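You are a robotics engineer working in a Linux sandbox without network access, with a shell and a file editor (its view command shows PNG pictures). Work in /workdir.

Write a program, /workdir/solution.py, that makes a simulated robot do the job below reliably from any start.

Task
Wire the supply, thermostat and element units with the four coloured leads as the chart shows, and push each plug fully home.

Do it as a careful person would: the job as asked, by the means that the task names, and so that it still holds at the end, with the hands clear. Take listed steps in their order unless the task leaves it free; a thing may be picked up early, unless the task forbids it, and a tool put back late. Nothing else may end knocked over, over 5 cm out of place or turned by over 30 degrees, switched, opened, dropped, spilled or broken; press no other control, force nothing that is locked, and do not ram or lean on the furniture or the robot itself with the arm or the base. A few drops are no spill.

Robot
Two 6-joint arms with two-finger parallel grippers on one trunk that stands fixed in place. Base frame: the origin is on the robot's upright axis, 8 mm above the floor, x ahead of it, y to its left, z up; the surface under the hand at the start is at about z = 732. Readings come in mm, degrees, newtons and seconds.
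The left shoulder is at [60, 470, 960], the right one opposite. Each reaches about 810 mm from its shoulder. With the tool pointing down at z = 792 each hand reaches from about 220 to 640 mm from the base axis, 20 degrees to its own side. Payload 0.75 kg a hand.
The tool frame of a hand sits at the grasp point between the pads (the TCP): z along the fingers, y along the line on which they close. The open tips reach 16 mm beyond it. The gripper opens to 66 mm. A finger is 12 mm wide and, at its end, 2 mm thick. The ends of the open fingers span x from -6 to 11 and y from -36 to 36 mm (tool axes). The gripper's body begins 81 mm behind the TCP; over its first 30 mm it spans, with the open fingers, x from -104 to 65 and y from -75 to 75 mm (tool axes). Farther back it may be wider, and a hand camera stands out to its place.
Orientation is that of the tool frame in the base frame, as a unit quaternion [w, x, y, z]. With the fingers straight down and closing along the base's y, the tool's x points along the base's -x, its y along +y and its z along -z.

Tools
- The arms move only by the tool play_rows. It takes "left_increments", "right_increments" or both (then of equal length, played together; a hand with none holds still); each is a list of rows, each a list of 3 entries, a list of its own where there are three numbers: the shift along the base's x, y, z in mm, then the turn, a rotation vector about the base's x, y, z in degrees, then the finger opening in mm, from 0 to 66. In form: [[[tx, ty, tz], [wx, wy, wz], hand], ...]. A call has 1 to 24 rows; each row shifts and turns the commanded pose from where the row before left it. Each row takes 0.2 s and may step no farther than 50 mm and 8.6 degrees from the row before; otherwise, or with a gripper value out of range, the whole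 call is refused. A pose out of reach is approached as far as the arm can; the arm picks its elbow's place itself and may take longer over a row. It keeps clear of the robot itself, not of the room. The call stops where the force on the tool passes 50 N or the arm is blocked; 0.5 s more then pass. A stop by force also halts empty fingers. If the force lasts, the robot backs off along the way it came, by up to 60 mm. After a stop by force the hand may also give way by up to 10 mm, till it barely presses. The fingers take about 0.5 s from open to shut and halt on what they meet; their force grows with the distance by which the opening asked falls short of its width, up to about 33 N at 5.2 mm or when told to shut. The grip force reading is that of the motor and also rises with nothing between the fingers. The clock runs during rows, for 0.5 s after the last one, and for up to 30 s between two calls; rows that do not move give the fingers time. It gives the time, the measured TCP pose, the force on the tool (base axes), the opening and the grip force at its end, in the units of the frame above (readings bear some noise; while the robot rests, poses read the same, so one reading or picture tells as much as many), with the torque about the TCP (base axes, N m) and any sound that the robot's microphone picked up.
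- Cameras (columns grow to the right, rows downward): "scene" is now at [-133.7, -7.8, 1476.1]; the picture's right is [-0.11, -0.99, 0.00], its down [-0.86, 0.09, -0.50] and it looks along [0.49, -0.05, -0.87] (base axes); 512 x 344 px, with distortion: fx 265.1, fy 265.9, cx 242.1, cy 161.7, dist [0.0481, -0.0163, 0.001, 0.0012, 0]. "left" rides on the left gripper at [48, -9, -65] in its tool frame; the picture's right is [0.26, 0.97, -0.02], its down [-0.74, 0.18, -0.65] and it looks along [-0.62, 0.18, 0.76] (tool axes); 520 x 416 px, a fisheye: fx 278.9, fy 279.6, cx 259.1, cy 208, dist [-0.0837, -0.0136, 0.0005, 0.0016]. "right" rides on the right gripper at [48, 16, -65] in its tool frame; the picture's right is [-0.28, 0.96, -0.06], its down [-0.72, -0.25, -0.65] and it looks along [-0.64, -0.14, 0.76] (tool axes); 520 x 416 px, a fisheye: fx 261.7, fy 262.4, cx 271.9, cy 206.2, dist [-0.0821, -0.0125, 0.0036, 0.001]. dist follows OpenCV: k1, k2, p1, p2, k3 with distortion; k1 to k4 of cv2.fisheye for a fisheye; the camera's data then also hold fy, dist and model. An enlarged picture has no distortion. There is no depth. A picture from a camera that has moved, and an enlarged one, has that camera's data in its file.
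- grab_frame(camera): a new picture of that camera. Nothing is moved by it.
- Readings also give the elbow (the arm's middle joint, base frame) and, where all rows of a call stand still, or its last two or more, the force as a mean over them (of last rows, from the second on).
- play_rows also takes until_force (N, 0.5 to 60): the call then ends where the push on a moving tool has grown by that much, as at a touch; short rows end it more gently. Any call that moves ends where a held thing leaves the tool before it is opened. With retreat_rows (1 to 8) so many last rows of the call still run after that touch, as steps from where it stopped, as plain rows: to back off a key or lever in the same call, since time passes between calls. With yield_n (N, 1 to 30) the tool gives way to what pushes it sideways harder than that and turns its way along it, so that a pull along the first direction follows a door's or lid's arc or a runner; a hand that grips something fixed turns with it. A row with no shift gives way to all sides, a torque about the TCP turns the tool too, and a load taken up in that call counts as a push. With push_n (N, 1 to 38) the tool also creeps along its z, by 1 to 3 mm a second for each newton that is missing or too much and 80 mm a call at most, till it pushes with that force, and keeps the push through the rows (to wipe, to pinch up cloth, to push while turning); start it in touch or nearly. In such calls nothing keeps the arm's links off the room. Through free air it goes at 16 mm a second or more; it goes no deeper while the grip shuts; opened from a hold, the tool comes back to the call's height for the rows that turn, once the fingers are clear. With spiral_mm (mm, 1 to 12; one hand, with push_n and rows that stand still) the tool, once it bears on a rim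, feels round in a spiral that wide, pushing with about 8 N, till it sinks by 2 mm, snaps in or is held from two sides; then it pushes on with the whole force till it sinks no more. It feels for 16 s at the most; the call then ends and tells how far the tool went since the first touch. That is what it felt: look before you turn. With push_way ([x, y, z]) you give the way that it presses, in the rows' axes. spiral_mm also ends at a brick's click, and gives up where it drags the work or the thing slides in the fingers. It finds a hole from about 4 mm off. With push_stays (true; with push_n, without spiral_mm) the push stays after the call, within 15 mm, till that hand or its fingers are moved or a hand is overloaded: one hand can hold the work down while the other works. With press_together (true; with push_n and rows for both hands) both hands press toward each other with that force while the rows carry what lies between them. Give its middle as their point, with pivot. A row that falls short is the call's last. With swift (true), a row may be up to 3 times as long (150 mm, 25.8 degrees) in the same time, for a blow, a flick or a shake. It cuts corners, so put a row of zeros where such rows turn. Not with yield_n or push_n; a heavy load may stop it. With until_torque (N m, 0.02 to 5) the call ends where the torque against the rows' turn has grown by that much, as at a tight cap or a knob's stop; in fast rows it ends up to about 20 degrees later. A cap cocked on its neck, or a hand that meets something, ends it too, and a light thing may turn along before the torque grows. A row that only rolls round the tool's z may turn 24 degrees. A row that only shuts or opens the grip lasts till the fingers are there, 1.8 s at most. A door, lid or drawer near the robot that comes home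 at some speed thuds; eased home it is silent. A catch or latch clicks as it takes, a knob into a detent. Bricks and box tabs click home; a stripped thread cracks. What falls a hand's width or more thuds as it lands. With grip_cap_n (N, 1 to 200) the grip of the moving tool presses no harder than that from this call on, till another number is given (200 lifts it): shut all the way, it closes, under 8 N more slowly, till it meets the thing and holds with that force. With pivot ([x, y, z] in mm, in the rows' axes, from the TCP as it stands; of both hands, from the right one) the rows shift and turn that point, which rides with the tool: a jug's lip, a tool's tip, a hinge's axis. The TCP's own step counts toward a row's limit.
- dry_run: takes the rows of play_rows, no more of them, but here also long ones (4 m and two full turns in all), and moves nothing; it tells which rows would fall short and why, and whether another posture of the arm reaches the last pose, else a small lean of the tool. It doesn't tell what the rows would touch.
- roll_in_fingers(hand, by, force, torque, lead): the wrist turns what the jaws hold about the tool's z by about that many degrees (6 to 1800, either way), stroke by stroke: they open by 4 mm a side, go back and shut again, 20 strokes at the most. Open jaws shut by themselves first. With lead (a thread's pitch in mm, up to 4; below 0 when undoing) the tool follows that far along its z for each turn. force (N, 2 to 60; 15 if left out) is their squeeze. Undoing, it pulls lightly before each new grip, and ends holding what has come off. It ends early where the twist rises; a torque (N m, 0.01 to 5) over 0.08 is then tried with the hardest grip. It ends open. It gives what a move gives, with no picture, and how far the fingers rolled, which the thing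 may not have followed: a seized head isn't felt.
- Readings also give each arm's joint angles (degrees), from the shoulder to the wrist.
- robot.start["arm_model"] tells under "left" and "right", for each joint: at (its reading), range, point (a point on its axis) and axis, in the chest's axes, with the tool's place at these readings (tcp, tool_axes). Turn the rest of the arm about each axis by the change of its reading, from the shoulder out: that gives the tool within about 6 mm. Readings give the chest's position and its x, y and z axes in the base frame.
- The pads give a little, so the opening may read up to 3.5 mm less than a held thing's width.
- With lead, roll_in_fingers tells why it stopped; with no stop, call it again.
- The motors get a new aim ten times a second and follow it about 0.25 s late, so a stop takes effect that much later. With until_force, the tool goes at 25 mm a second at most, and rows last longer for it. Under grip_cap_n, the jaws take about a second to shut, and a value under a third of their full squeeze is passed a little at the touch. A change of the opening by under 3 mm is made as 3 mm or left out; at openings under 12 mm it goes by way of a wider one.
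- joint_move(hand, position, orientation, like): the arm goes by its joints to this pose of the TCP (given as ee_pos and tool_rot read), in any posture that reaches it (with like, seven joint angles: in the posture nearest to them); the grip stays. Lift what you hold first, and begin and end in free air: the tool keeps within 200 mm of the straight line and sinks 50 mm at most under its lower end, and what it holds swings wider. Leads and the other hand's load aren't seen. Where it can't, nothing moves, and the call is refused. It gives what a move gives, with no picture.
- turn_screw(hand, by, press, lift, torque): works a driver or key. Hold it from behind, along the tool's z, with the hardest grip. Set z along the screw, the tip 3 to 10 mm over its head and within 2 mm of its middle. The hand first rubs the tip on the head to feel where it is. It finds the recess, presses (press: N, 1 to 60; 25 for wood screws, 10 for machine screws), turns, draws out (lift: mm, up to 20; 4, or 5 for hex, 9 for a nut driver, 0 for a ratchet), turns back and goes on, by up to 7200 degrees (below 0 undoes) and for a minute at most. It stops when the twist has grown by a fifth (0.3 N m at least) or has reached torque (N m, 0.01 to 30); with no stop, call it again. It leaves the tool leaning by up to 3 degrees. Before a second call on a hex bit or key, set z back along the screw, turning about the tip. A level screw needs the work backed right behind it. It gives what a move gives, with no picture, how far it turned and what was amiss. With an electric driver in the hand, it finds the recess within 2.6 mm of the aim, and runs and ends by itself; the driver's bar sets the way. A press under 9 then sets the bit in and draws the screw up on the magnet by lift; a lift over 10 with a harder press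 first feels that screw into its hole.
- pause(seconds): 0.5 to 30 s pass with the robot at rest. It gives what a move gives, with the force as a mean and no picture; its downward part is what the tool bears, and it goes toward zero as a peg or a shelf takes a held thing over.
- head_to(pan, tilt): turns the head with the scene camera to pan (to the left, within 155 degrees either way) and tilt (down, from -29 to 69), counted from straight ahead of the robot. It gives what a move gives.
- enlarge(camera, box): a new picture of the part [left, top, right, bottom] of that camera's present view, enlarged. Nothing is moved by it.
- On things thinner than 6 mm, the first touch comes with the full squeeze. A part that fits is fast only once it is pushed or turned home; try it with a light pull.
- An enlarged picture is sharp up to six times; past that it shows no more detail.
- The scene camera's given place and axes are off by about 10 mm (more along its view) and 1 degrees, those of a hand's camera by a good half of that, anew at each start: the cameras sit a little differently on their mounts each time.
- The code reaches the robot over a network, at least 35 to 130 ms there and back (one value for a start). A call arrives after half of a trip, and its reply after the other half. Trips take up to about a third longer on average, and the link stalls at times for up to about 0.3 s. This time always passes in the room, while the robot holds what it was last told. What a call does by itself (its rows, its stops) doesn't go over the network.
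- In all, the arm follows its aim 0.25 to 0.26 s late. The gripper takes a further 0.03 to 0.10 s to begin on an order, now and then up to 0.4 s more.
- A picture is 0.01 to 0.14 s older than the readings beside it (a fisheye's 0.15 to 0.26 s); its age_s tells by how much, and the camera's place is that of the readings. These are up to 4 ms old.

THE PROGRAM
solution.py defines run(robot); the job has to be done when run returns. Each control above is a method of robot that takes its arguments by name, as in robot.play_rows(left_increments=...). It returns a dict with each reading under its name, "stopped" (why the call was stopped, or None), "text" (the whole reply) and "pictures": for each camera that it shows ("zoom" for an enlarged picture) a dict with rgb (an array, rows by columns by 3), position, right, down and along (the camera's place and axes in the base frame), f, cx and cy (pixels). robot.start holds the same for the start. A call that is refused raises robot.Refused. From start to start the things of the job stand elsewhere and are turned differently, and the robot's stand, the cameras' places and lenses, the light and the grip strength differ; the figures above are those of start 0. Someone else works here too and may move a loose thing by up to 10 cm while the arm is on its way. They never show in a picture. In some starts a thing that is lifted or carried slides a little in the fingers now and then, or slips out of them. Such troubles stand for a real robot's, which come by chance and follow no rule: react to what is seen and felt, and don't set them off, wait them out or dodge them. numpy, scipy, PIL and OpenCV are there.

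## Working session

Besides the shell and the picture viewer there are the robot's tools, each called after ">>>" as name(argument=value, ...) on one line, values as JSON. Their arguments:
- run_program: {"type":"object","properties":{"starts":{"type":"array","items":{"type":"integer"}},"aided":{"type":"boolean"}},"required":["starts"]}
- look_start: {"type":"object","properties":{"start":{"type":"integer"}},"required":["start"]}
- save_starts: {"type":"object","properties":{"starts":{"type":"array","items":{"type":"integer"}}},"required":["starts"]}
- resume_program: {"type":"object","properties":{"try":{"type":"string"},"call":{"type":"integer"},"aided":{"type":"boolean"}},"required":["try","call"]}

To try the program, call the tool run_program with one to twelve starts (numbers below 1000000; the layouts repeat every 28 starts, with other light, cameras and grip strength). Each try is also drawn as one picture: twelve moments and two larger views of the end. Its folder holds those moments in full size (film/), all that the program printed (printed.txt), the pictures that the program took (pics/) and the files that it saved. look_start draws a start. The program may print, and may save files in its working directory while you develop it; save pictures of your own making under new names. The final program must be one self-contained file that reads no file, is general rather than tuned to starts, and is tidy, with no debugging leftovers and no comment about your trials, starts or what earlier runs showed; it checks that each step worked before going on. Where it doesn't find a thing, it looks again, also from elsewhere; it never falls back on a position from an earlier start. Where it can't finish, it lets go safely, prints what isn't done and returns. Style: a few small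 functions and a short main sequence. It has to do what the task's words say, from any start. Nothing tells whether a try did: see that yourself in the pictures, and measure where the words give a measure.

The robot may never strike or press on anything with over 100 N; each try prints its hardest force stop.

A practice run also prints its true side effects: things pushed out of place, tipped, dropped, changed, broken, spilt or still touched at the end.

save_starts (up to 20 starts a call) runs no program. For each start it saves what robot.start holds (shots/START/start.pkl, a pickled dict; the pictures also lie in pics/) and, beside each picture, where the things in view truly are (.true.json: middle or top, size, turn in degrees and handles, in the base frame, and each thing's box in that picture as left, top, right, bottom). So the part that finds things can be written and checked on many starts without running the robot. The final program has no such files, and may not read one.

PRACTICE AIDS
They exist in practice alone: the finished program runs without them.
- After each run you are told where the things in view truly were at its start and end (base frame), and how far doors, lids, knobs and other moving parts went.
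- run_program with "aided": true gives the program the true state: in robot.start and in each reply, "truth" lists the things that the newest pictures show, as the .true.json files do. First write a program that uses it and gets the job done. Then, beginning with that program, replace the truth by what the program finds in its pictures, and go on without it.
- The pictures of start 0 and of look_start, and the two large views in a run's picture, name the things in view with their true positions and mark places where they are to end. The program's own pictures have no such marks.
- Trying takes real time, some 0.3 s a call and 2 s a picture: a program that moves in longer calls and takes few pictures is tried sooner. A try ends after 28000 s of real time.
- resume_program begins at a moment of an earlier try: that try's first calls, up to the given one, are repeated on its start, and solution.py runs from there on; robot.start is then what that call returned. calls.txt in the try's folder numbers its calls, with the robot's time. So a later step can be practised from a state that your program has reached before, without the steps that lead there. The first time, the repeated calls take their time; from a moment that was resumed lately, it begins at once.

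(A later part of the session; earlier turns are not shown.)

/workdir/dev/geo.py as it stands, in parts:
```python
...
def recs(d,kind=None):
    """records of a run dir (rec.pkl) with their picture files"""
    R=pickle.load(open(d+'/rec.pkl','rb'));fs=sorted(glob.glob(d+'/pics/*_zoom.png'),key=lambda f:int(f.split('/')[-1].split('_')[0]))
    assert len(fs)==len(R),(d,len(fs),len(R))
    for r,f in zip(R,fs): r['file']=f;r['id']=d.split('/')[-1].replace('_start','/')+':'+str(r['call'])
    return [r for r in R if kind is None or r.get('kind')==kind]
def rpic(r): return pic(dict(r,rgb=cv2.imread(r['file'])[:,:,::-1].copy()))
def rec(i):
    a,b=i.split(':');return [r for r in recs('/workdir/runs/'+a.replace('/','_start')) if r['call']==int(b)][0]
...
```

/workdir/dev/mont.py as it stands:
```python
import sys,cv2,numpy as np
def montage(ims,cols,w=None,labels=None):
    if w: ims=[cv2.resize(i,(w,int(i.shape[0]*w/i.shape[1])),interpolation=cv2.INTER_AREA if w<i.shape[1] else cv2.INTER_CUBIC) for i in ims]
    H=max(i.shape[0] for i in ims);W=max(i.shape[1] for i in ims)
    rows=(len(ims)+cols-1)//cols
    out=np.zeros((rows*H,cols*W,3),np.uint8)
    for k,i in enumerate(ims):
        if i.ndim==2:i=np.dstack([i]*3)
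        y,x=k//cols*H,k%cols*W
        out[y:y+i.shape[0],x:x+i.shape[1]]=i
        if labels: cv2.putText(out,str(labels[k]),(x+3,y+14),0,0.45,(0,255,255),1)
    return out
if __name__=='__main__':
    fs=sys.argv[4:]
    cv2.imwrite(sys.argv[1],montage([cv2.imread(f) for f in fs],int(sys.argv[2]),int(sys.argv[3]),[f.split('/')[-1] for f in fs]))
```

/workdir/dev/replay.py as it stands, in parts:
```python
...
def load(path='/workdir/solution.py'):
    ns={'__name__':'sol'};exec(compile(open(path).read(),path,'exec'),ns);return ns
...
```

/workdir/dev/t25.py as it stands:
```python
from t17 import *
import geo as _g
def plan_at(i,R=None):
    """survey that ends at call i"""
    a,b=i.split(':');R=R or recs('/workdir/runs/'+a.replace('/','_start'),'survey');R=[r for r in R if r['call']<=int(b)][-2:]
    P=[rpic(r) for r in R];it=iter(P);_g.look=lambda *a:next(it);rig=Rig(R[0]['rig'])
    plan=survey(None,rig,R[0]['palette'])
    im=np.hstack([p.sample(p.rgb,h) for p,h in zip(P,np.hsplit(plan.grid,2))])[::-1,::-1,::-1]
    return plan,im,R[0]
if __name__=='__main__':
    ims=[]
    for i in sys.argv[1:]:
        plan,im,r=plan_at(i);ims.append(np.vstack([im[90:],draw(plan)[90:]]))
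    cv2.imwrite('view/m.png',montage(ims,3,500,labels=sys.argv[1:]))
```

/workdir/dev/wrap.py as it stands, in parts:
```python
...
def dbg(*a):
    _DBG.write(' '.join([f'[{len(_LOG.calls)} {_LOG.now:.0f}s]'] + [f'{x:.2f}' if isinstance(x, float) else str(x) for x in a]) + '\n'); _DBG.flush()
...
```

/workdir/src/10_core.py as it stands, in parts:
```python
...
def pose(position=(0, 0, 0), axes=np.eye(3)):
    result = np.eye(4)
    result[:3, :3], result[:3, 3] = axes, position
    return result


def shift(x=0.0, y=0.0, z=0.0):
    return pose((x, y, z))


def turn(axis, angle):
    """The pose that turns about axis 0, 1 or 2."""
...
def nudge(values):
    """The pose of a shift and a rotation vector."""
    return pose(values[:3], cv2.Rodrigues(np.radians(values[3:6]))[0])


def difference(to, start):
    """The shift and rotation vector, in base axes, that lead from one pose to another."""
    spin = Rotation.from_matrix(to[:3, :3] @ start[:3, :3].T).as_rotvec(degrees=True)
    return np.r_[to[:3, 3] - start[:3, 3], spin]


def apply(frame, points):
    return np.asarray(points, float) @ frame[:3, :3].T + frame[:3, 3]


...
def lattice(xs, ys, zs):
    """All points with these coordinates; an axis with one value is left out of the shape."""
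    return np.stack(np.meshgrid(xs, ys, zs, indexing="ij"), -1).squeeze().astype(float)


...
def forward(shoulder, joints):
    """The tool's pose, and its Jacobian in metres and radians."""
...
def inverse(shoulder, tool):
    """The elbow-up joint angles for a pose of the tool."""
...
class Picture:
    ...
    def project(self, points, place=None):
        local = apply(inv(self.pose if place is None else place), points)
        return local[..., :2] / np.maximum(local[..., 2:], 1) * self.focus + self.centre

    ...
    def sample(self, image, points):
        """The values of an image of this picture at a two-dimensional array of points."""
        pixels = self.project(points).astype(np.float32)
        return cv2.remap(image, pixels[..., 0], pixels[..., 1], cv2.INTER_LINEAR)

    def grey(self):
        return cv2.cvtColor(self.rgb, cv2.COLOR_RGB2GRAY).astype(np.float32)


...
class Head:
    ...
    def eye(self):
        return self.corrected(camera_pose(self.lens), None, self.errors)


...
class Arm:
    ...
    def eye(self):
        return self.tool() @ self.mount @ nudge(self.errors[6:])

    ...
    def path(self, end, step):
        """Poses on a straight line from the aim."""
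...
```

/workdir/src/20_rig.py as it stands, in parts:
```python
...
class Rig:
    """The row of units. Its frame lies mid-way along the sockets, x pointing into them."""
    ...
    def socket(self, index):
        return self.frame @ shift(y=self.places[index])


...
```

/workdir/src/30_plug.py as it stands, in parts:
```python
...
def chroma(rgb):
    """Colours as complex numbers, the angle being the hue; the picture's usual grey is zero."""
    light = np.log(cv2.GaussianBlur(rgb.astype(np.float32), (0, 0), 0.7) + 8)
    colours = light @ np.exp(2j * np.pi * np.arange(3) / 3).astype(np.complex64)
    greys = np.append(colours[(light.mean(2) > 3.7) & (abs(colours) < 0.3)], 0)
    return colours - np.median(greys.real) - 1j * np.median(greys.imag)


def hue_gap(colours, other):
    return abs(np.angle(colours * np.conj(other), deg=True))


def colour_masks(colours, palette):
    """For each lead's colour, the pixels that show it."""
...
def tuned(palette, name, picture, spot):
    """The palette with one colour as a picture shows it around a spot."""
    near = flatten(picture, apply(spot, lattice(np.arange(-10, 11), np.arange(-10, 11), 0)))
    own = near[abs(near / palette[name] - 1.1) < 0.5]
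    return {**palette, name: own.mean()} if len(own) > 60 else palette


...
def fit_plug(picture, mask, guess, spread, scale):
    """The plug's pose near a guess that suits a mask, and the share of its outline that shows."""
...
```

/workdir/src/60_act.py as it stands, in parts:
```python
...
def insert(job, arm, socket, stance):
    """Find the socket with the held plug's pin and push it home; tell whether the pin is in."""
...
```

View /workdir/view/m.png

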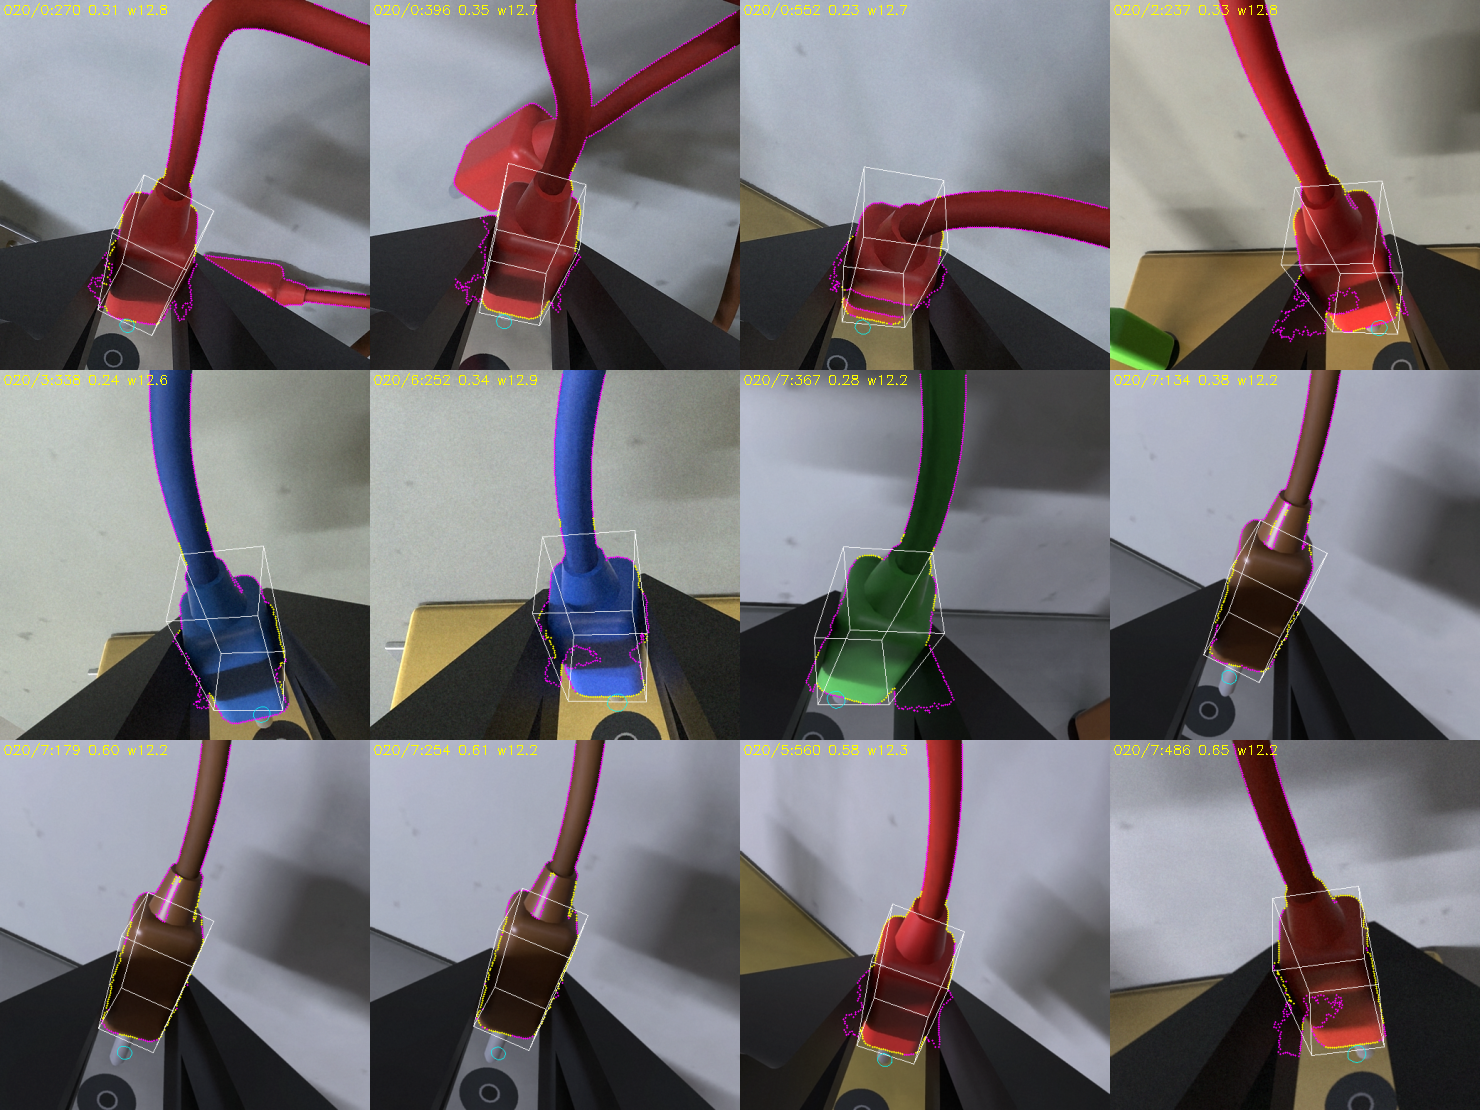

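```bash
cd /workdir && cat >> dev/geo.py <<'E'
def run_info(d):
    import re
    st,c=pickle.load(open(d+'/calls.pkl','rb'));t=open(d+'/dbg.txt').read()
    v=[np.array(x.split(),float) for x in re.findall(r'\[([^\]]*)\]',re.search(r'calibrate (.*)',t).group(1))]
    err=dict(left=v[2],right=v[3]);sh={n:np.add(st['arm_model'][n]['point'][1],st['chest position']) for n in err}
    def tool(call,n):
        r=c[call-1][2];T=pose(r[n+'_ee_pos'],Rotation.from_quat(np.roll(r[n+'_tool_rot'],-1)).as_matrix())
        return forward(sh[n],inverse(sh[n],T)+err[n][:6])[0]
    return c,t,tool
def held_set(pattern):
    """held records with the tool track of the following approach, in the socket's frame"""
    import re
    out=[]
    for d in sorted(glob.glob(pattern)):
        c,t,tool=run_info(d);P=[(int(a),b=='True',np.array(x.split(),float)) for a,b,x in re.findall(r'\[(\d+) \d+s\] push_home (True|False) \[([^\]]*)',t)]
        for r in recs(d,'held_stance'):
            nx=[p for p in P if p[0]>r['call']][:1];r['track']=None
            if nx and all(x[0]=='play_rows' for x in c[r['call']:nx[0][0]]):
                rig=Rig(r['rig']);T=[tool(k,r['cam']) for k in range(r['call']+1,nx[0][0]+1)]
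                s=norm(rig.points-T[-1][:3,3],axis=1).argmin();r['track']=[inv(rig.socket(s))@x for x in T];r['ok']=nx[0][2][0]>-9;r['snap']=nx[0][1]
            out.append(r)
    return out
E
cat > dev/t27.py <<'E'
from geo import *
np.set_printoptions(precision=1)
for r in held_set('runs/020_*'):
    if r['track'] is None: continue
    p=rpic(r);rig=Rig(r['rig']);c=r['colour'];guess=r['tool']@inv(r['stance'])
    mask=colour_masks(chroma(p.rgb),tuned(r['palette'],c,p,guess))[c]
    plug,share=fit_plug(p,mask,guess,np.array((2,0.6,1.5,1,5,1.)),rig.scale)
    tip=np.array([apply(T@inv(r['tool'])@plug,(31*rig.scale,0,0)) for T in r['track']])
    f=lambda x:tip[np.argmax(tip[:,0]>x)] if tip[:,0].max()>x else ''
    print(r['id'],r['cam'][0],'ok ' if r['ok'] else 'MISS',f(-3.7),f(-1.2),f(1.2),f(4),f(7),tip[-1])
E
python3 dev/t27.py
```

```text
020/0:91 l ok  [-3.3 -0.3  0.1] [-0.6 -0.1 -0.4] [ 2.5 -0.1  0.5] [ 6.5 -0.2  0.5] [ 7.8 -0.4  0.5] [14.3  0.   0.1]
020/0:133 l ok  [-2.2  0.6 -0.3] [0.2 0.6 0.6] [2.8 0.6 0.5] [ 4.5  0.2 -0.3] [ 9.1  0.2 -0.6] [17.6  0.2 -0.6]
020/0:176 l ok  [-3.3  0.7 -0.4] [ 0.5  0.7 -0.2] [ 3.   0.7 -0.5] [ 5.4  0.5 -0.5] [ 7.9  0.5 -0.4] [16.4  0.1 -0.7]
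020/0:222 r ok  [-2.3  0.4 -0.6] [ 0.4  0.6 -0.4] [ 2.   0.6 -1.2] [ 4.1 -0.4 -1. ] [ 7.1 -0.3 -0.6] [17.9 -0.2 -1.2]
020/0:312 l ok  [-3.2  0.2 -0.5] [-0.3  0.4 -1.3] [ 3.2  0.3 -0.9] [ 4.9 -0.3 -0.5] [ 7.3 -0.2 -0.7] [18.2  0.3 -1.8]
020/0:396 l MISS [-2.1  0.9 -1.2] [-0.2  0.3 -2. ]    [ 0.6 -2.  -2. ]
020/0:410 l MISS [-2.2  0.3 -1. ] [-0.7  0.8 -1.4]    [ 0.7 -0.3 -1.6]
020/0:425 l MISS [-1.8 -0.1 -2.9] [-0.3  0.8 -3.5]    [ 0.9 -0.8 -4.2]
020/0:439 l ok  [-1.8  2.2 -2.8] [-0.1  1.4 -2.1] [ 1.8  0.7 -1.6] [ 5.   0.1 -0.7] [ 8.4  0.3 -0.7] [16.9 -0.  -1.3]
020/0:582 r ok  [-3.4  0.3 -1. ] [-0.7  0.4 -0.4] [ 1.6  0.2 -1.4] [ 4.2 -0.1 -0.4] [ 8.6  0.1 -0.7] [17.6  0.5 -1.1]
020/0:651 r MISS [-2.6 -0.4 -0.7] [-0.6  0.3 -1.1] [ 1.8  0.8 -1.7]   [ 2.2  0.8 -2. ]
020/0:666 r ok  [-2.4 -0.6 -1.6] [-0.2  0.3 -0.6] [ 1.9  0.1 -1. ] [ 6.   0.2 -0.4] [ 7.2  0.3 -0.3] [17.9  0.1 -1.3]
020/1:95 r MISS [-2.9 -1.2 -0.8] [-0.1  0.1 -0.3] [ 1.4  1.3 -0.3]   [ 1.5  1.8 -1.1]
020/1:109 r ok  [-3.   0.   0.1] [-0.5 -0.3  0.5] [ 1.8 -0.3  1. ] [ 4.2 -0.7 -0.5] [ 9.1 -1.2 -0.6] [17.6 -1.6 -0.9]
020/1:163 r ok  [-2.4 -0.7 -1.4] [ 0.2 -0.6 -1.5] [ 2.3 -0.5 -1.5] [ 6.6 -0.7 -0.3] [ 9.2 -0.6 -0.4] [16.1 -0.9 -0.3]
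020/1:205 r ok  [-2.7  0.3 -0. ] [-0.3 -1.2 -0.6] [ 1.7 -2.   0.2] [ 4.5 -0.8 -0.8] [ 7.3 -0.7 -0.9] [16.3 -0.8 -0.8]
020/1:305 l ok  [-3.  -0.4 -0.2] [ 0.9  0.5 -0.4] [ 1.4 -0.1 -1.5] [ 4.8  1.  -1.8] [ 8.4  1.1 -1.7] [11.4  1.8 -1.8]
020/1:472 l ok  [-1.7  0.4 -0.6] [-0.7  0.2 -0.5] [ 1.7  0.8 -0.4] [ 4.2  0.4 -0.5] [ 8.8  0.8 -0.4] [16.4  1.1 -0.6]
020/2:92 l ok  [-3.1 -0.5 -0.5] [ 0.6  0.7 -0. ] [ 3.1  0.4 -0.1] [ 4.4  0.2 -0.2] [ 7.7  0.1 -0. ] [16.7 -0.1 -0.4]
020/2:146 r ok  [-2.3  0.2 -0.8] [ 0.3 -0.2  0.5] [1.4 0.1 0.3] [ 6.6  0.1 -1.4] [ 8.2 -0.1 -1.4] [17.2  0.1 -1.3]
020/2:191 r ok  [-2.7 -0.4 -0. ] [ 0.2 -0.8 -0.8] [ 2.3 -0.8 -0.8] [ 4.4 -0.4 -0.6] [10.  -0.2 -0.5] [17.   0.  -0.9]
020/2:266 r MISS [-3.3  0.3 -0.9] [-0.7 -0.2 -2.2]    [ 1.2 -0.5 -3.2]
020/2:281 r ok  [-2.6  0.2 -1.3] [-0.3 -0.2 -1.2] [ 1.8 -0.3 -1. ] [ 4.5 -0.1 -0.5] [ 8.9 -0.  -0.5] [17.4  0.2 -0.7]
020/2:364 l ok  [-2.5 -0.1  0.3] [-0.8 -0.4 -0.9] [ 4.2  0.  -0.3] [ 4.2  0.  -0.3] [ 8.7 -0.2 -0.4] [16.5 -0.3 -0.5]
020/2:408 l ok  [-2.1  0.5 -0.1] [-0.5  1.  -0.9] [ 2.1  0.7 -0.4] [ 4.4 -0.  -0.6] [ 9.4  0.2 -0.6] [16.3  0.1  0. ]
020/2:481 l ok  [-2.5  0.3 -0.3] [-0.1 -0.4  0. ] [2.6 0.2 0. ] [ 5.2  0.  -0.6] [ 8.  -0.  -0.6] [16.2 -0.2 -0.7]
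020/2:551 r ok  [-2.6 -0.2 -1.1] [-0.5  0.  -0.9] [ 1.4 -0.8 -0.8] [ 5.2  0.  -1. ] [ 8.3  0.1 -0.8] [16.8  0.1 -1.1]
020/3:95 l MISS [-2.2 -0.5 -0.7] [ 0.1 -0.7  0.1] [ 1.8 -1.2 -0.4]   [ 1.9 -1.2 -0.9]
020/3:110 l ok  [-1.7  0.4  0.2] [-0.1  0.2 -0.2] [1.6 0.1 0.3] [ 4.9  0.6 -0.9] [ 8.4  0.7 -0.9] [17.   0.5 -1.2]
020/3:153 r ok  [-1.8  0.1  0.4] [ 0.1 -0.3  0. ] [1.8 1.1 0.1] [ 5.2 -0.6 -0.2] [ 8.  -0.6 -0.2] [17.2 -0.9 -0.2]
020/3:197 l ok  [-2.7 -0.4 -1.6] [-0.1  0.2 -0.6] [ 2.8  0.8 -0.9] [ 6.4  0.5 -0.6] [ 7.9  0.6 -0.7] [15.6  0.6 -0.4]
020/3:240 l ok  [-2.3  0.2 -0.5] [-0.1  0.1 -0.8] [ 1.6  1.2 -0.5] [ 4.9  1.  -0.4] [ 8.7  1.  -0.3] [15.5  0.9 -0.6]
020/3:296 l ok  [-2.2 -0.1 -0.8] [ 0.4  1.5 -0.5] [ 3.3  1.2 -0.2] [ 6.4  1.  -0.1] [ 8.8  1.3 -0.2] [15.3  1.4 -0.8]
020/3:367 r MISS [-2.7  0.5 -0. ] [ 0.8 -0.8 -0.6] [ 1.3 -0.7 -0.9]   [ 1.9 -0.6 -0.7]
020/3:381 r ok  [-2.7 -0.3  0.3] [ 0.5 -0.2 -0.8] [ 1.5 -0.5 -1. ] [ 7.1 -1.2 -0.3] [ 7.1 -1.2 -0.3] [15.4 -1.5 -0.5]
020/3:458 r MISS [-1.6 -0.9 -0.4] [-0.5 -0.5 -0.3] [ 1.5 -0.2 -1.2]   [ 1.7 -0.1 -1.2]
020/3:473 r ok  [-2.9  0.6 -0.4] [ 0.1 -1.2 -0.4] [ 2.3 -0.8 -0.5] [ 4.3 -0.6 -0.1] [ 9.  -0.5 -0.2] [16.3 -0.5 -0.3]
020/4:92 r ok  [-2.1 -0.2 -0.5] [-0.4  0.4 -0.3] [ 1.8  0.6 -0.1] [ 6.4 -0.4 -0. ] [10.  -0.4 -0.1] [17.  -0.4 -0.3]
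020/4:134 l ok  [-2.1  0.1 -0.7] [-0.6 -0.3 -0.8] [ 2.6  0.3 -0.2] [ 4.3 -0.4 -0.9] [ 7.4 -0.3 -0.9] [16.4  0.4 -1.4]
020/4:179 l ok  [-3.  -0.8 -1.1] [-0.3  0.2 -1.2] [ 1.6  0.4 -1.4] [ 4.5  0.2 -2.6] [ 8.7  0.4 -2.8] [17.5  0.6 -1.4]
020/4:225 r ok  [-3.   0.  -0.4] [-0.2  0.2 -0.7] [ 2.2  1.3 -0.6] [ 4.   0.7 -1.3] [ 7.9  0.2 -1.4] [17.6  0.6 -1.3]
020/4:269 r MISS [-2.3 -0.9 -0.8] [-0.4  0.7 -1.3] [ 1.9  1.6 -1.4]   [ 2.8  1.3 -1.6]
020/4:284 r ok  [-2.6  0.6 -0.7] [ 0.1  0.3 -0.5] [ 2.1  0.2 -1. ] [ 4.  -0.2 -1.2] [ 8.5 -0.6 -0.9] [17.7 -0.4 -1.1]
020/4:330 r MISS [-2.8  0.2 -0.9] [-0.3  1.  -1.2] [ 1.9  1.5 -1.8]   [ 2.4  3.1 -3.1]
020/4:345 r ok  [-2.8 -0.4 -1.3] [-0.6 -0.5 -1.8] [ 1.8 -0.  -1.9] [ 4.2 -0.7 -1.6] [ 7.2 -1.1 -1.6] [18.  -0.4 -1.3]
020/4:392 r ok  [-2.3  0.5 -1.6] [-0.2 -0.2 -1.6] [ 2.  -0.3 -1.5] [ 6.4 -0.3  0.1] [ 9.9 -0.2  0.2] [17.6 -0.1 -0.7]
020/4:437 l MISS [-2.1  0.5 -1.5] [-0.5  0.2 -2.2] [ 2.  0. -3.]   [ 2.8 -0.8 -4. ]
020/4:452 l ok  [-2.8  0.1 -1. ] [-0.3  0.9 -0.9] [ 2.3  1.3 -1.6] [ 6.6  0.4 -0.4] [ 8.4  0.3 -0.3] [19.5  1.5 -1.8]
020/5:95 l MISS [-2.4  0.3 -0.7] [ 0.1 -0.6 -0.6]    [ 1.  -0.4 -1. ]
020/5:109 l ok  [-2.6 -0.4 -0.2] [-0.1 -0.5  0.2] [ 2.5  1.  -0.8] [ 4.1  1.1 -0.4] [ 9.2  1.4 -0.3] [16.4  2.1 -0.2]
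020/5:163 l ok  [-2.5  1.1 -0.4] [-0.6  1.  -0.4] [ 3.8 -0.   0.3] [4.8 0.  0.3] [ 7.5 -0.   0.1] [16.3  0.8  0.2]
020/5:207 l ok  [-2.1  1.4 -0.2] [-0.1  1.4 -0.6] [ 2.1  1.4 -0.2] [ 5.   0.8 -0.2] [8.5 0.7 0. ] [16.9  1.8 -0. ]
020/5:263 r ok  [-2.3  0.1 -0.1] [-0.3  0.2 -0.6] [ 3.2  0.2 -0.3] [ 4.6  0.4 -0.5] [ 7.9  0.2 -0.6] [14.7  0.  -0.5]
020/5:307 l ok  [-3.3  0.9 -0.7] [-0.1  1.5 -0.6] [ 2.   1.2 -0.4] [ 5.1  0.3 -0.4] [ 8.7  0.2 -0.5] [17.6  1.5 -1.1]
020/5:437 l ok  [-2.2  1.4 -1.2] [-0.1  1.2 -0.4] [2.1 1.1 0.1] [ 4.5  0.7 -0.4] [ 7.3  0.5 -0.4] [16.8  1.3 -0.5]
020/5:532 l MISS [-2.5  1.5 -0.3] [-0.4  1.8 -1. ]    [-0.  -0.2 -1.6]
020/5:546 l MISS [-2.4  1.7 -1.1] [-0.4  1.2 -0.9]    [-0.2 -2.4  0. ]
020/5:560 l MISS [-1.7  2.1 -2.4] [-0.9  1.6 -3.1]    [-0.4 -0.7 -3.2]
020/5:574 l MISS [-2.4  2.8 -1.7] [-0.6  2.6 -1.3]    [-0.1  0.2 -1.3]
020/6:115 l ok  [-2.2 -0.3  0.5] [0.5 0.3 0.4] [2.8 0.  0.1] [ 5.   0.3 -0.2] [ 7.7  0.2 -0.5] [16.1 -0.2 -0.7]
020/6:158 l ok  [-2.4 -0.2  0.5] [-0.9  0.6  0.2] [1.3 0.8 0.2] [ 6.9 -0.5 -0.8] [ 9.4 -0.3 -1. ] [15.7 -1.  -0.9]
020/6:211 l ok  [-2.1  0.2 -0.4] [ 0.3 -1.   0. ] [ 2.4  0.2 -0.3] [5.1 0.4 0.1] [ 7.4  0.5 -0.2] [15.9 -0.1 -0.6]
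020/6:280 r ok  [-2.6 -0.4  0.5] [-1.2 -0.1  0.3] [ 2.3 -0.1 -0.5] [ 5.1 -0.  -0.7] [ 7.1  0.1 -0.6] [15.9 -0.2 -0.8]
020/6:326 l ok  [-2.5 -0.5 -0.5] [ 0.2 -0.5 -0.5] [ 1.9 -0.8 -0.9] [ 4.5 -0.5 -0.9] [ 7.2 -0.8 -1. ] [14.9 -1.6 -1.1]
020/6:371 r ok  [-2.4  0.3 -0.7] [-0.8 -0.2 -1.4] [ 1.8 -0.8 -0.8] [ 5.1 -0.3 -0.3] [ 9.9 -0.3 -0.8] [17.  -0.5 -1.3]
020/6:498 r ok  [-3.2  0.2 -1.9] [ 0.3 -0.4 -1.3] [ 2.5 -0.7 -1.2] [ 4.6 -0.3 -0.6] [ 9.3 -0.1 -0.9] [15.9 -0.2 -1.1]
020/6:541 l MISS [-2.4 -1.4 -1.3] [ 0.1 -0.9 -1.1] [ 2.1 -0.6 -0.6]   [ 2.4 -1.2 -1. ]
020/6:556 l MISS [-3.  -0.1 -1.5] [-0.9 -1.  -0.9]    [ 0.9 -2.9 -2.5]
020/6:571 l MISS [-3.6 -1.8 -3.7] [-0.1 -1.4 -3.4] [ 1.4 -1.9 -4.3]   [ 1.4 -2.  -4.4]
020/6:585 l MISS [-2.5  1.5 -1.4] [ 0.4  1.1 -1.8] [ 1.3  0.3 -3.1]   [ 1.3 -0.4 -3.7]
020/6:599 l ok  [-2.3  0.3  0.5] [0.9 2.  1. ] [2.3 1.3 0.9] [ 4.2  0.8 -0.1] [ 9.5  0.7 -0.5] [16.7 -0.1 -0.6]
020/7:92 r ok  [-2.3 -0.  -0.3] [-1.2 -0.2 -0.2] [ 2.9 -1.3 -0.7] [ 6.6 -1.1 -0.7] [ 8.6 -0.8 -0.5] [14.2 -1.2  0.1]
020/7:134 l MISS [-2.9  0.6 -0.4] [-0.4  0.1 -0.1] [ 1.9 -0.3 -0.3]   [ 2.3 -0.9 -1.5]
020/7:149 l MISS [-2.3 -0.9 -0.6] [-0.5 -0.   0.1] [ 1.9 -0.5 -0. ]   [ 2.1 -1.5 -1.2]
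020/7:164 l MISS [-3.4  0.5 -2.1] [ 0.6  0.1 -2. ] [ 2.4 -0.5 -2.2]   [ 2.4 -1.3 -3.7]
020/7:179 l MISS [-2.2  1.9 -1.7] [ 0.   2.5 -0.6] [ 2.4  1.7 -0.5]   [ 2.4  0.8 -2.5]
020/7:194 l MISS [-2.4  1.4  1.1] [-0.   1.7  1.1] [2.5 2.5 0.2]   [ 2.4  1.7 -1.4]
020/7:209 l MISS [-2.6 -0.   2.3] [0.2 0.2 2.3] [2.2 0.  2. ]   [ 2.4 -1.1  0.7]
020/7:224 l MISS [-2.7 -1.8  1.1] [-0.2 -1.6  1. ] [ 2.2 -3.   0.6]   [ 2.6 -3.9 -1. ]
020/7:239 l MISS [-1.8 -0.6 -2. ] [ 0.1 -1.7 -1. ] [ 2.4 -2.4  0.1]   [ 2.5 -3.  -1.9]
020/7:281 l ok  [-2.8  0.4 -0.3] [0.1 0.1 0. ] [ 3.3 -0.  -0.7] [ 4.7 -0.1 -0.8] [ 8.1 -0.4 -1.1] [16.7 -0.6 -1.3]
020/7:324 l ok  [-2.3 -1.  -0.5] [ 0.3 -0.5 -0.1] [ 1.5 -0.5 -0.6] [ 4.6  0.4 -1.1] [ 8.4  0.3 -1.2] [16.  -0.1 -1.4]
020/7:396 l ok  [-2.6  0.5 -1.2] [ 0.1 -0.  -0.8] [ 3.1  0.3 -1.2] [ 4.7  0.5 -1.7] [ 9.   0.6 -1.9] [21.3 -0.3 -1.7]
020/7:444 r MISS [-2.8 -1.   0.3] [-0.5  0.3 -0.4]    [-0.2  0.8 -0.6]
020/7:458 r MISS [-1.7  0.6  0.4] [-0.1  0.   0.2]    [-0.2  1.4 -0.6]
020/7:472 r MISS [-2.3 -0.5 -2. ] [-0.3  0.2 -1.1]    [-0.1  1.4 -1.9]
020/7:486 r MISS [-2.7  1.1 -1.6] [-0.5  1.3 -0.8]    [-0.5  3.3 -2.3]
020/7:500 r MISS [-3.4  0.8  1. ] [-0.1  1.2  0.6]    [ 0.3  2.7 -0.2]
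020/7:514 r MISS [-3.1 -0.3  2.7] [-0.1 -0.6  1.6]    [-0.3  0.5  0.4]
020/7:528 r ok  [-2.3 -1.4  1.4] [-0.5 -2.5  1.3] [ 1.2 -3.  -0. ] [ 4.2 -3.7 -0.5] [ 8.1 -3.6 -0.2] [14.9 -2.2 -0.2]
020/7:574 r ok  [-2.4 -0.   0.2] [ 0.3 -1.3  0.3] [ 1.9 -1.3 -0.8] [ 6.4 -1.2 -1. ] [ 8.1 -0.9 -0.9] [16.3  0.1 -0.1]
020/7:644 r ok  [-2.9 -2.4 -0.7] [-0.8 -0.3  0.2] [ 4.1 -1.7 -0.2] [ 4.1 -1.7 -0.2] [ 8.7 -1.6 -0.1] [15.  -1.2 -0.2]
020/7:712 l ok  [-2.4 -0.5 -1. ] [ 0.  -0.3 -1.7] [ 1.5 -0.4 -2.1] [ 6.2 -0.  -1.5] [ 9.4  0.1 -1.6] [16.1 -0.2 -1.7]
```

```bash
cd /workdir && cp -r src /tmp/src_v1 && cat > dev/fit2.py <<'E'
from geo import *
BALL = np.array([p / norm(p) for p in itertools.product(range(-2, 3), repeat=3) if any(p)])
RING = np.array([turn(0, angle)[:3, 1] for angle in range(0, 360, 15)])
BODY2=np.array([15.,7,7])
def parts(B=BODY2,bev=2.8):
  return ((lattice(*np.outer(B - bev, (-1, 1))).reshape(-1, 1, 3) + bev * BALL).reshape(-1, 3),
         np.vstack([4.55 * RING - (B[0], 0, 0), 2.85 * RING - (B[0] + 9, 0, 0)]))
PARTS=parts()
CFG=dict(lam=0.006,sat=0.4,n=400,reach=(2.0,1.6,1.2,0.9,0.7,0.5,0.4,0.35,0.35,0.35),el=40)
def tint(picture,palette,name):
    colours=chroma(picture.rgb)
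    gap=hue_gap(colours,palette[name])
    return np.float32(np.minimum(abs(colours)/abs(palette[name]),1.2)*np.clip((38-gap)/18,0,1))
def outline2(picture, plug, scale):
    """Evenly spaced points of a plug's frame that form its outline, and the outward directions in the picture."""
    pixels = [np.float32(picture.project(apply(plug, part * scale))) for part in PARTS]
    hulls = [cv2.convexHull(p, returnPoints=False)[:, 0] for p in pixels]
    result = []
    for own, other in ((0, 1), (1, 0)):
        loop = np.c_[PARTS[own] * scale, pixels[own]][np.append(hulls[own], hulls[own][0])]
        run = np.r_[0, norm(np.diff(loop[:, 3:], axis=0), axis=1).cumsum()]
        stops = np.arange(0, run[-1], 0.7 * picture.focus / norm((plug - picture.pose)[:3, 3]))
        loop = np.transpose([np.interp(stops, run, column) for column in loop.T])
        out = (np.roll(loop, -1, 0) - np.roll(loop, 1, 0))[:, :2:-1] * (1, -1)
        shown = [cv2.pointPolygonTest(pixels[other][hulls[other]], p, False) < 0 for p in loop[:, 3:]]
        result.append(np.c_[loop[:, :3], out / norm(out, axis=1, keepdims=True)][shown])
    return np.hsplit(np.vstack(result), [3])
def fit2(picture, shade, guess, spread, scale):
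    random, mean, scatter = np.random.default_rng(0), np.zeros(6), 2*np.eye(6)
    zoom = picture.focus / norm((guess - picture.pose)[:3, 3])
    for reach in CFG['reach']:
        points, out = outline2(picture, guess @ nudge(mean * spread), scale)
        tries = random.multivariate_normal(mean, scatter, CFG['n'])
        pixels = np.array([apply(guess @ nudge(v), points) for v in tries * spread]);pixels=picture.project(pixels)
        soft = cv2.GaussianBlur(shade, (0, 0), 0.5 * reach * zoom)
        inner, outer = (cv2.remap(soft, np.float32(pixels + side * reach * zoom * out), None, cv2.INTER_LINEAR, borderMode=cv2.BORDER_REPLICATE) for side in (-1, 1))
        shares = ((inner - outer) / (CFG['sat'] + abs(inner - outer))).mean(1)
        best = np.argsort(CFG['lam'] * (tries ** 2).sum(1) - shares)[:CFG['el']]
        mean, scatter = tries[best].mean(0), 0.8 * np.cov(tries[best].T) + 0.25 * scatter
    return guess @ nudge(mean * spread), shares[best].mean()
def overlay2(p,plug,scale,k=1.0):
    im=np.clip(p.rgb[:,:,::-1]*(220/np.percentile(p.rgb,99)),0,255).astype(np.uint8);im=cv2.resize(im,None,fx=k,fy=k,interpolation=cv2.INTER_CUBIC)
    I=lambda q:tuple(int(v) for v in (q+.5)*k)
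    for q in p.project(apply(plug,outline2(p,plug,scale)[0])): cv2.circle(im,I(q),1,(255,255,255),-1)
    cv2.polylines(im,[np.int32([I(q) for q in p.project(apply(plug,(2*RING+(31,0,0))*scale))])],True,(255,255,0),1)
    c=p.project(apply(plug,lattice((-28,34),(-10,10),(-9,9)).reshape(-1,3)))*k;h=np.ptp(c,axis=0).max()
    return cv2.getRectSubPix(im,(int(h),int(h)),tuple(map(float,(c.max(0)+c.min(0))/2)))
E
cat > dev/t28.py <<'E'
from fit2 import *
import time
ims=[];labs=[]
for i in sys.argv[1:]:
    r=rec(i);p=rpic(r);rig=Rig(r['rig']);c=r['colour'];guess=r['tool']@inv(r['stance']);t=time.time()
    plug,share=fit2(p,tint(p,tuned(r['palette'],c,p,guess),c),guess,np.array((2,0.6,1.5,1,7,0.8)),rig.scale)
    ims.append(overlay2(p,plug,rig.scale));labs.append(f"{r['id']} {share:.2f}");print(r['id'],difference(inv(guess)@plug,pose()),round(time.time()-t,2))
cv2.imwrite('view/m.png',montage(ims,6,250,labels=labs))
E
python3 dev/t28.py 020/0:270 020/0:396 020/0:552 020/2:237 020/3:338 020/6:252 020/7:367 020/7:134 020/7:179 020/7:254 020/5:560 020/7:486
```

```text
020/0:270 [-0.13 -0.13  1.88 -0.95  0.73  0.84] 0.14
020/0:396 [ 1.07  0.17 -0.43  0.27  6.93 -0.03] 0.13
020/0:552 [ 0.27 -0.31  2.65  0.63 17.36 -0.1 ] 0.13
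020/2:237 [ 2.31 -0.98 -0.69 -0.71  0.84 -0.39] 0.13
020/3:338 [ 3.67 -0.22  4.04 -0.11 -0.31  0.53] 0.14
020/6:252 [ 4.26  0.29  1.12  0.11  2.63 -0.52] 0.13
020/7:367 [ 1.48  1.74  0.65  1.03 -1.52  0.1 ] 0.14
020/7:134 [ 1.72 -0.43 -0.54 -0.94  3.59  1.11] 0.15
020/7:179 [-1.65 -0.41  0.03 -0.96 -6.42  1.1 ] 0.15
020/7:254 [-0.88 -0.51  0.02 -0.71 -4.9   0.41] 0.15
020/5:560 [-0.   -0.29 -0.2  -0.79  1.23  0.05] 0.15
020/7:486 [ 2.19  0.15 -1.7  -0.83 -1.73  0.32] 0.15
```

View /workdir/view/m.png

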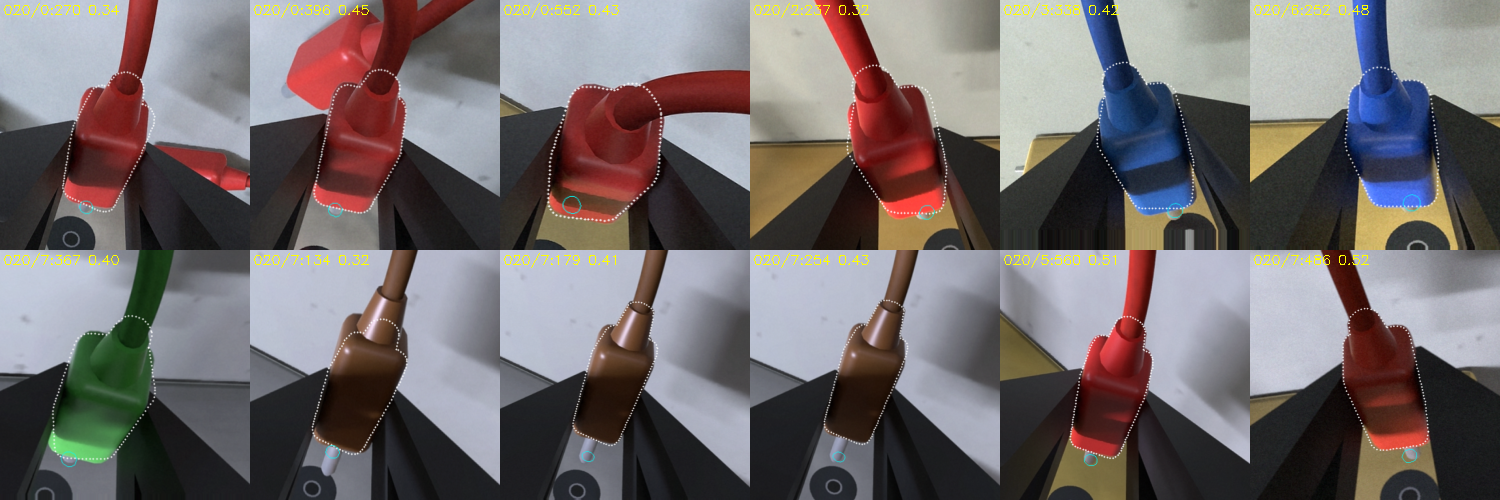

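```bash
cd /workdir && cat > dev/t29.py <<'E'
import fit2 as F
from fit2 import *
import os
def load(pat):
    H=held_set(pat);last=None
    for r in H:
        first=last is None or last['id'].split(':')[0]!=r['id'].split(':')[0] or r['call']-last['call']>22
        if first:
            S=r['stance'];lean=np.degrees(np.arctan2(S[2,1],S[1,1]));nom=turn(0,-lean)@shift(z=-.5-abs(lean)/6)@S;nom=shift(z=.5+abs(lean)/6)@nom
        r['nom']=nom;r['lean']=lean;r['first']=first;last=r
    return H
def score(H,spread=(2,0.6,1.5,1.5,7,0.8),show=None,B=15):
    E=[]
    for r in H:
        if 'p' not in r: r['p']=rpic(r)
        p=r['p'];rig=Rig(r['rig']);c=r['colour'];guess=r['tool']@inv(r['nom'])
        plug,share=F.fit2(p,F.tint(p,tuned(r['palette'],c,p,guess),c),guess,np.array(spread),rig.scale);r['plug'],r['share']=plug,share;r['d']=difference(inv(guess)@plug,pose());r['e']=None
        if r['track'] is not None and r['ok']:
            tip=np.array([apply(T@inv(r['tool'])@plug,((B+16)*rig.scale,0,0)) for T in r['track']]);m=(tip[:,0]>4)&(tip[:,0]<9.5)
            r['e']=np.r_[tip[-1,0]-16*rig.scale,tip[m,1:].mean(0)];E.append(r['e'])
    E=np.array(E);D=np.array([r['d'] for r in H if r['first']])
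    print('med',np.median(E,0),'mad',1.25*abs(E-np.median(E,0)).mean(0),'max',abs(E-np.median(E,0)).max(0),'share',np.percentile([r['share'] for r in H],[0,5,50]),'d',np.median(D,0),D.std(0))
if __name__=='__main__':
    H=load('runs/020_*');score(H)
    S=sorted(H,key=lambda r:r['share'])[:12]+sorted([r for r in H if r['e'] is not None],key=lambda r:-norm(r['e'][1:]+(0,.6)))[:6]
    cv2.imwrite('view/m.png',montage([overlay2(r['p'],r['plug'],r['rig'][5]) for r in S],6,250,labels=[f"{r['id'][4:]} {r['share']:.2f} {'' if r['e'] is None else r['e'].round(1)}" for r in S]))
E
python3 dev/t29.py
```

```text
med [ 1.5  -0.12 -0.89] mad [1.07 0.83 0.45] max [4.8  2.18 1.9 ] share [0.42 0.45 0.52] d [ 0.83  0.04 -0.17 -0.07  0.39  0.04] [1.43 0.61 1.15 0.49 3.17 0.59]
```

View /workdir/view/m.png

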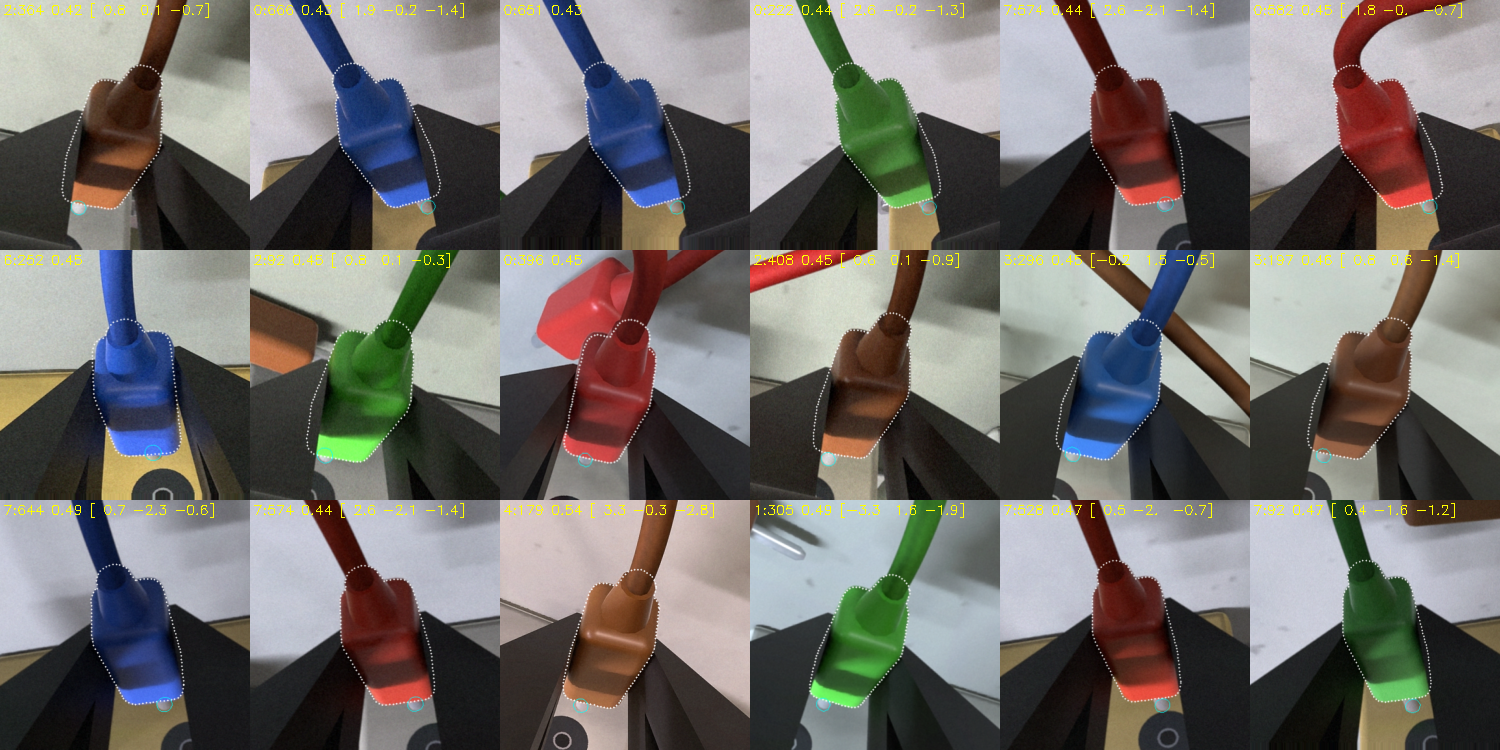

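```bash
cd /workdir && cat > dev/t30.py <<'E'
from t29 import *
H=load('runs/020_*');score(H);G={}
for r in H:
    rig=Rig(r['rig']);s=norm(rig.points-r['tool'][:3,3],axis=1).argmin();p=r['p']
    g=apply(rig.socket(s),lattice(0,np.arange(-10,10.01,.1),np.arange(-10,10.01,.1)));im=p.sample(p.grey(),g)
    rr=norm(np.mgrid[-45:46,-45:46],axis=0)*.1;m=cv2.matchTemplate(im,np.float32(abs(rr-2.7*rig.scale)<.35),cv2.TM_CCOEFF_NORMED)
    r['ring']=(np.array(np.unravel_index(m.argmax(),m.shape))-55)*.1 if m.max()>.6 else None
    G.setdefault((r['id'].split(':')[0],r['cam']),[]).append(r)
for k,R in G.items():
    E=np.array([r['e'] for r in R if r['e'] is not None]);Q=np.array([r['ring'] for r in R if r['ring'] is not None]);D=np.array([r['d'] for r in R])
    print(*k,len(E),E.mean(0),E.std(0),'ring',len(Q),Q.mean(0) if len(Q) else '','dy,yaw',D.mean(0)[[1,5]],D.std(0)[[1,5]],'cam',(inv(R[0]['tool'])@R[0]['pose'])[:3,3].round())
E
python3 dev/t30.py
```

```text
med [ 1.5  -0.12 -0.89] mad [1.07 0.83 0.45] max [4.8  2.18 1.9 ] share [0.42 0.45 0.52] d [ 0.83  0.04 -0.17 -0.07  0.39  0.04] [1.43 0.61 1.15 0.49 3.17 0.59]
020/0 left 5 [ 1.62  0.61 -0.85] [0.91 0.23 0.13] ring 2 [ 0.15 -0.05] dy,yaw [0.22 0.42] [0.2 0.3] cam [ 43.  -8. -68.]
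020/0 right 3 [ 2.08 -0.16 -1.13] [0.34 0.09 0.29] ring 0  dy,yaw [-0.34 -0.45] [0.18 0.12] cam [ 50.  19. -74.]
020/1 right 3 [ 1.76 -0.91 -0.94] [0.31 0.12 0.3 ] ring 1 [-0.2  0.1] dy,yaw [-0.84 -0.22] [0.1  0.35] cam [ 52.  14. -73.]
020/1 left 2 [-0.61  1.35 -1.32] [2.69 0.24 0.55] ring 1 [0.6 0.1] dy,yaw [0.72 0.62] [0.04 0.46] cam [ 49. -15. -65.]
020/2 left 4 [ 0.68  0.16 -0.74] [0.09 0.05 0.26] ring 0  dy,yaw [0.24 0.25] [0.04 0.2 ] cam [ 47. -18. -71.]
020/2 right 4 [ 1.49 -0.38 -0.9 ] [0.27 0.13 0.41] ring 4 [ 0.03 -0.23] dy,yaw [-0.11 -0.67] [0.14 0.31] cam [ 45.   9. -50.]
020/3 left 4 [ 0.36  0.95 -0.87] [0.53 0.36 0.38] ring 1 [ 0.3 -0.5] dy,yaw [0.58 0.21] [0.16 0.14] cam [ 53. -16. -63.]
020/3 right 3 [ 1.92 -1.11 -0.51] [0.48 0.35 0.22] ring 3 [-0.43  0.4 ] dy,yaw [-0.86  0.07] [0.07 0.4 ] cam [ 41.   5. -56.]
020/4 right 5 [ 2.73 -0.59 -1.01] [0.48 0.51 0.57] ring 2 [-0.1 -0.3] dy,yaw [-0.82 -0.6 ] [0.18 0.25] cam [ 52.  16. -64.]
020/4 left 3 [ 2.29 -0.21 -1.6 ] [1.23 0.1  0.84] ring 2 [-0.2  -0.25] dy,yaw [-0.09  0.33] [0.13 0.16] cam [ 52. -12. -65.]
020/5 left 5 [ 1.93  0.72 -0.51] [0.82 0.43 0.4 ] ring 1 [0.8 0.6] dy,yaw [0.47 0.09] [0.16 0.19] cam [ 45.  -5. -68.]
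020/5 right 1 [ 1.35 -0.85 -0.95] [0. 0. 0.] ring 0  dy,yaw [-0.57 -0.98] [0. 0.] cam [ 51.  14. -61.]
020/6 left 5 [ 1.27  0.14 -0.7 ] [0.55 0.39 0.42] ring 4 [0.5 0. ] dy,yaw [0.91 0.8 ] [0.12 0.44] cam [ 47. -14. -58.]
020/6 right 3 [ 1.79 -0.35 -0.92] [0.25 0.27 0.12] ring 0  dy,yaw [-0.05 -0.94] [0.08 0.23] cam [ 56.   7. -65.]
020/7 right 4 [ 1.05 -2.   -0.98] [0.9  0.28 0.32] ring 3 [-1.6  -0.47] dy,yaw [-1.12 -0.62] [0.15 0.14] cam [ 58.  15. -74.]
020/7 left 4 [ 2.02 -0.03 -1.43] [2.04 0.31 0.31] ring 13 [ 0.15 -0.76] dy,yaw [0.33 0.5 ] [0.17 0.34] cam [ 53. -11. -60.]
```

```bash
cd /workdir
python3 - <<'E'
import sys;sys.path.insert(0,'dev')
from t25 import *
ids=['020/5:%d'%k for k in (79,137,192,237,291,341,377,401,467)]+['020/3:%d'%k for k in (79,181,225)]
cv2.imwrite('view/m.png',montage([plan_at(i)[1][70:] for i in ids],4,375,labels=ids))
E
```

```text
(no output)
```

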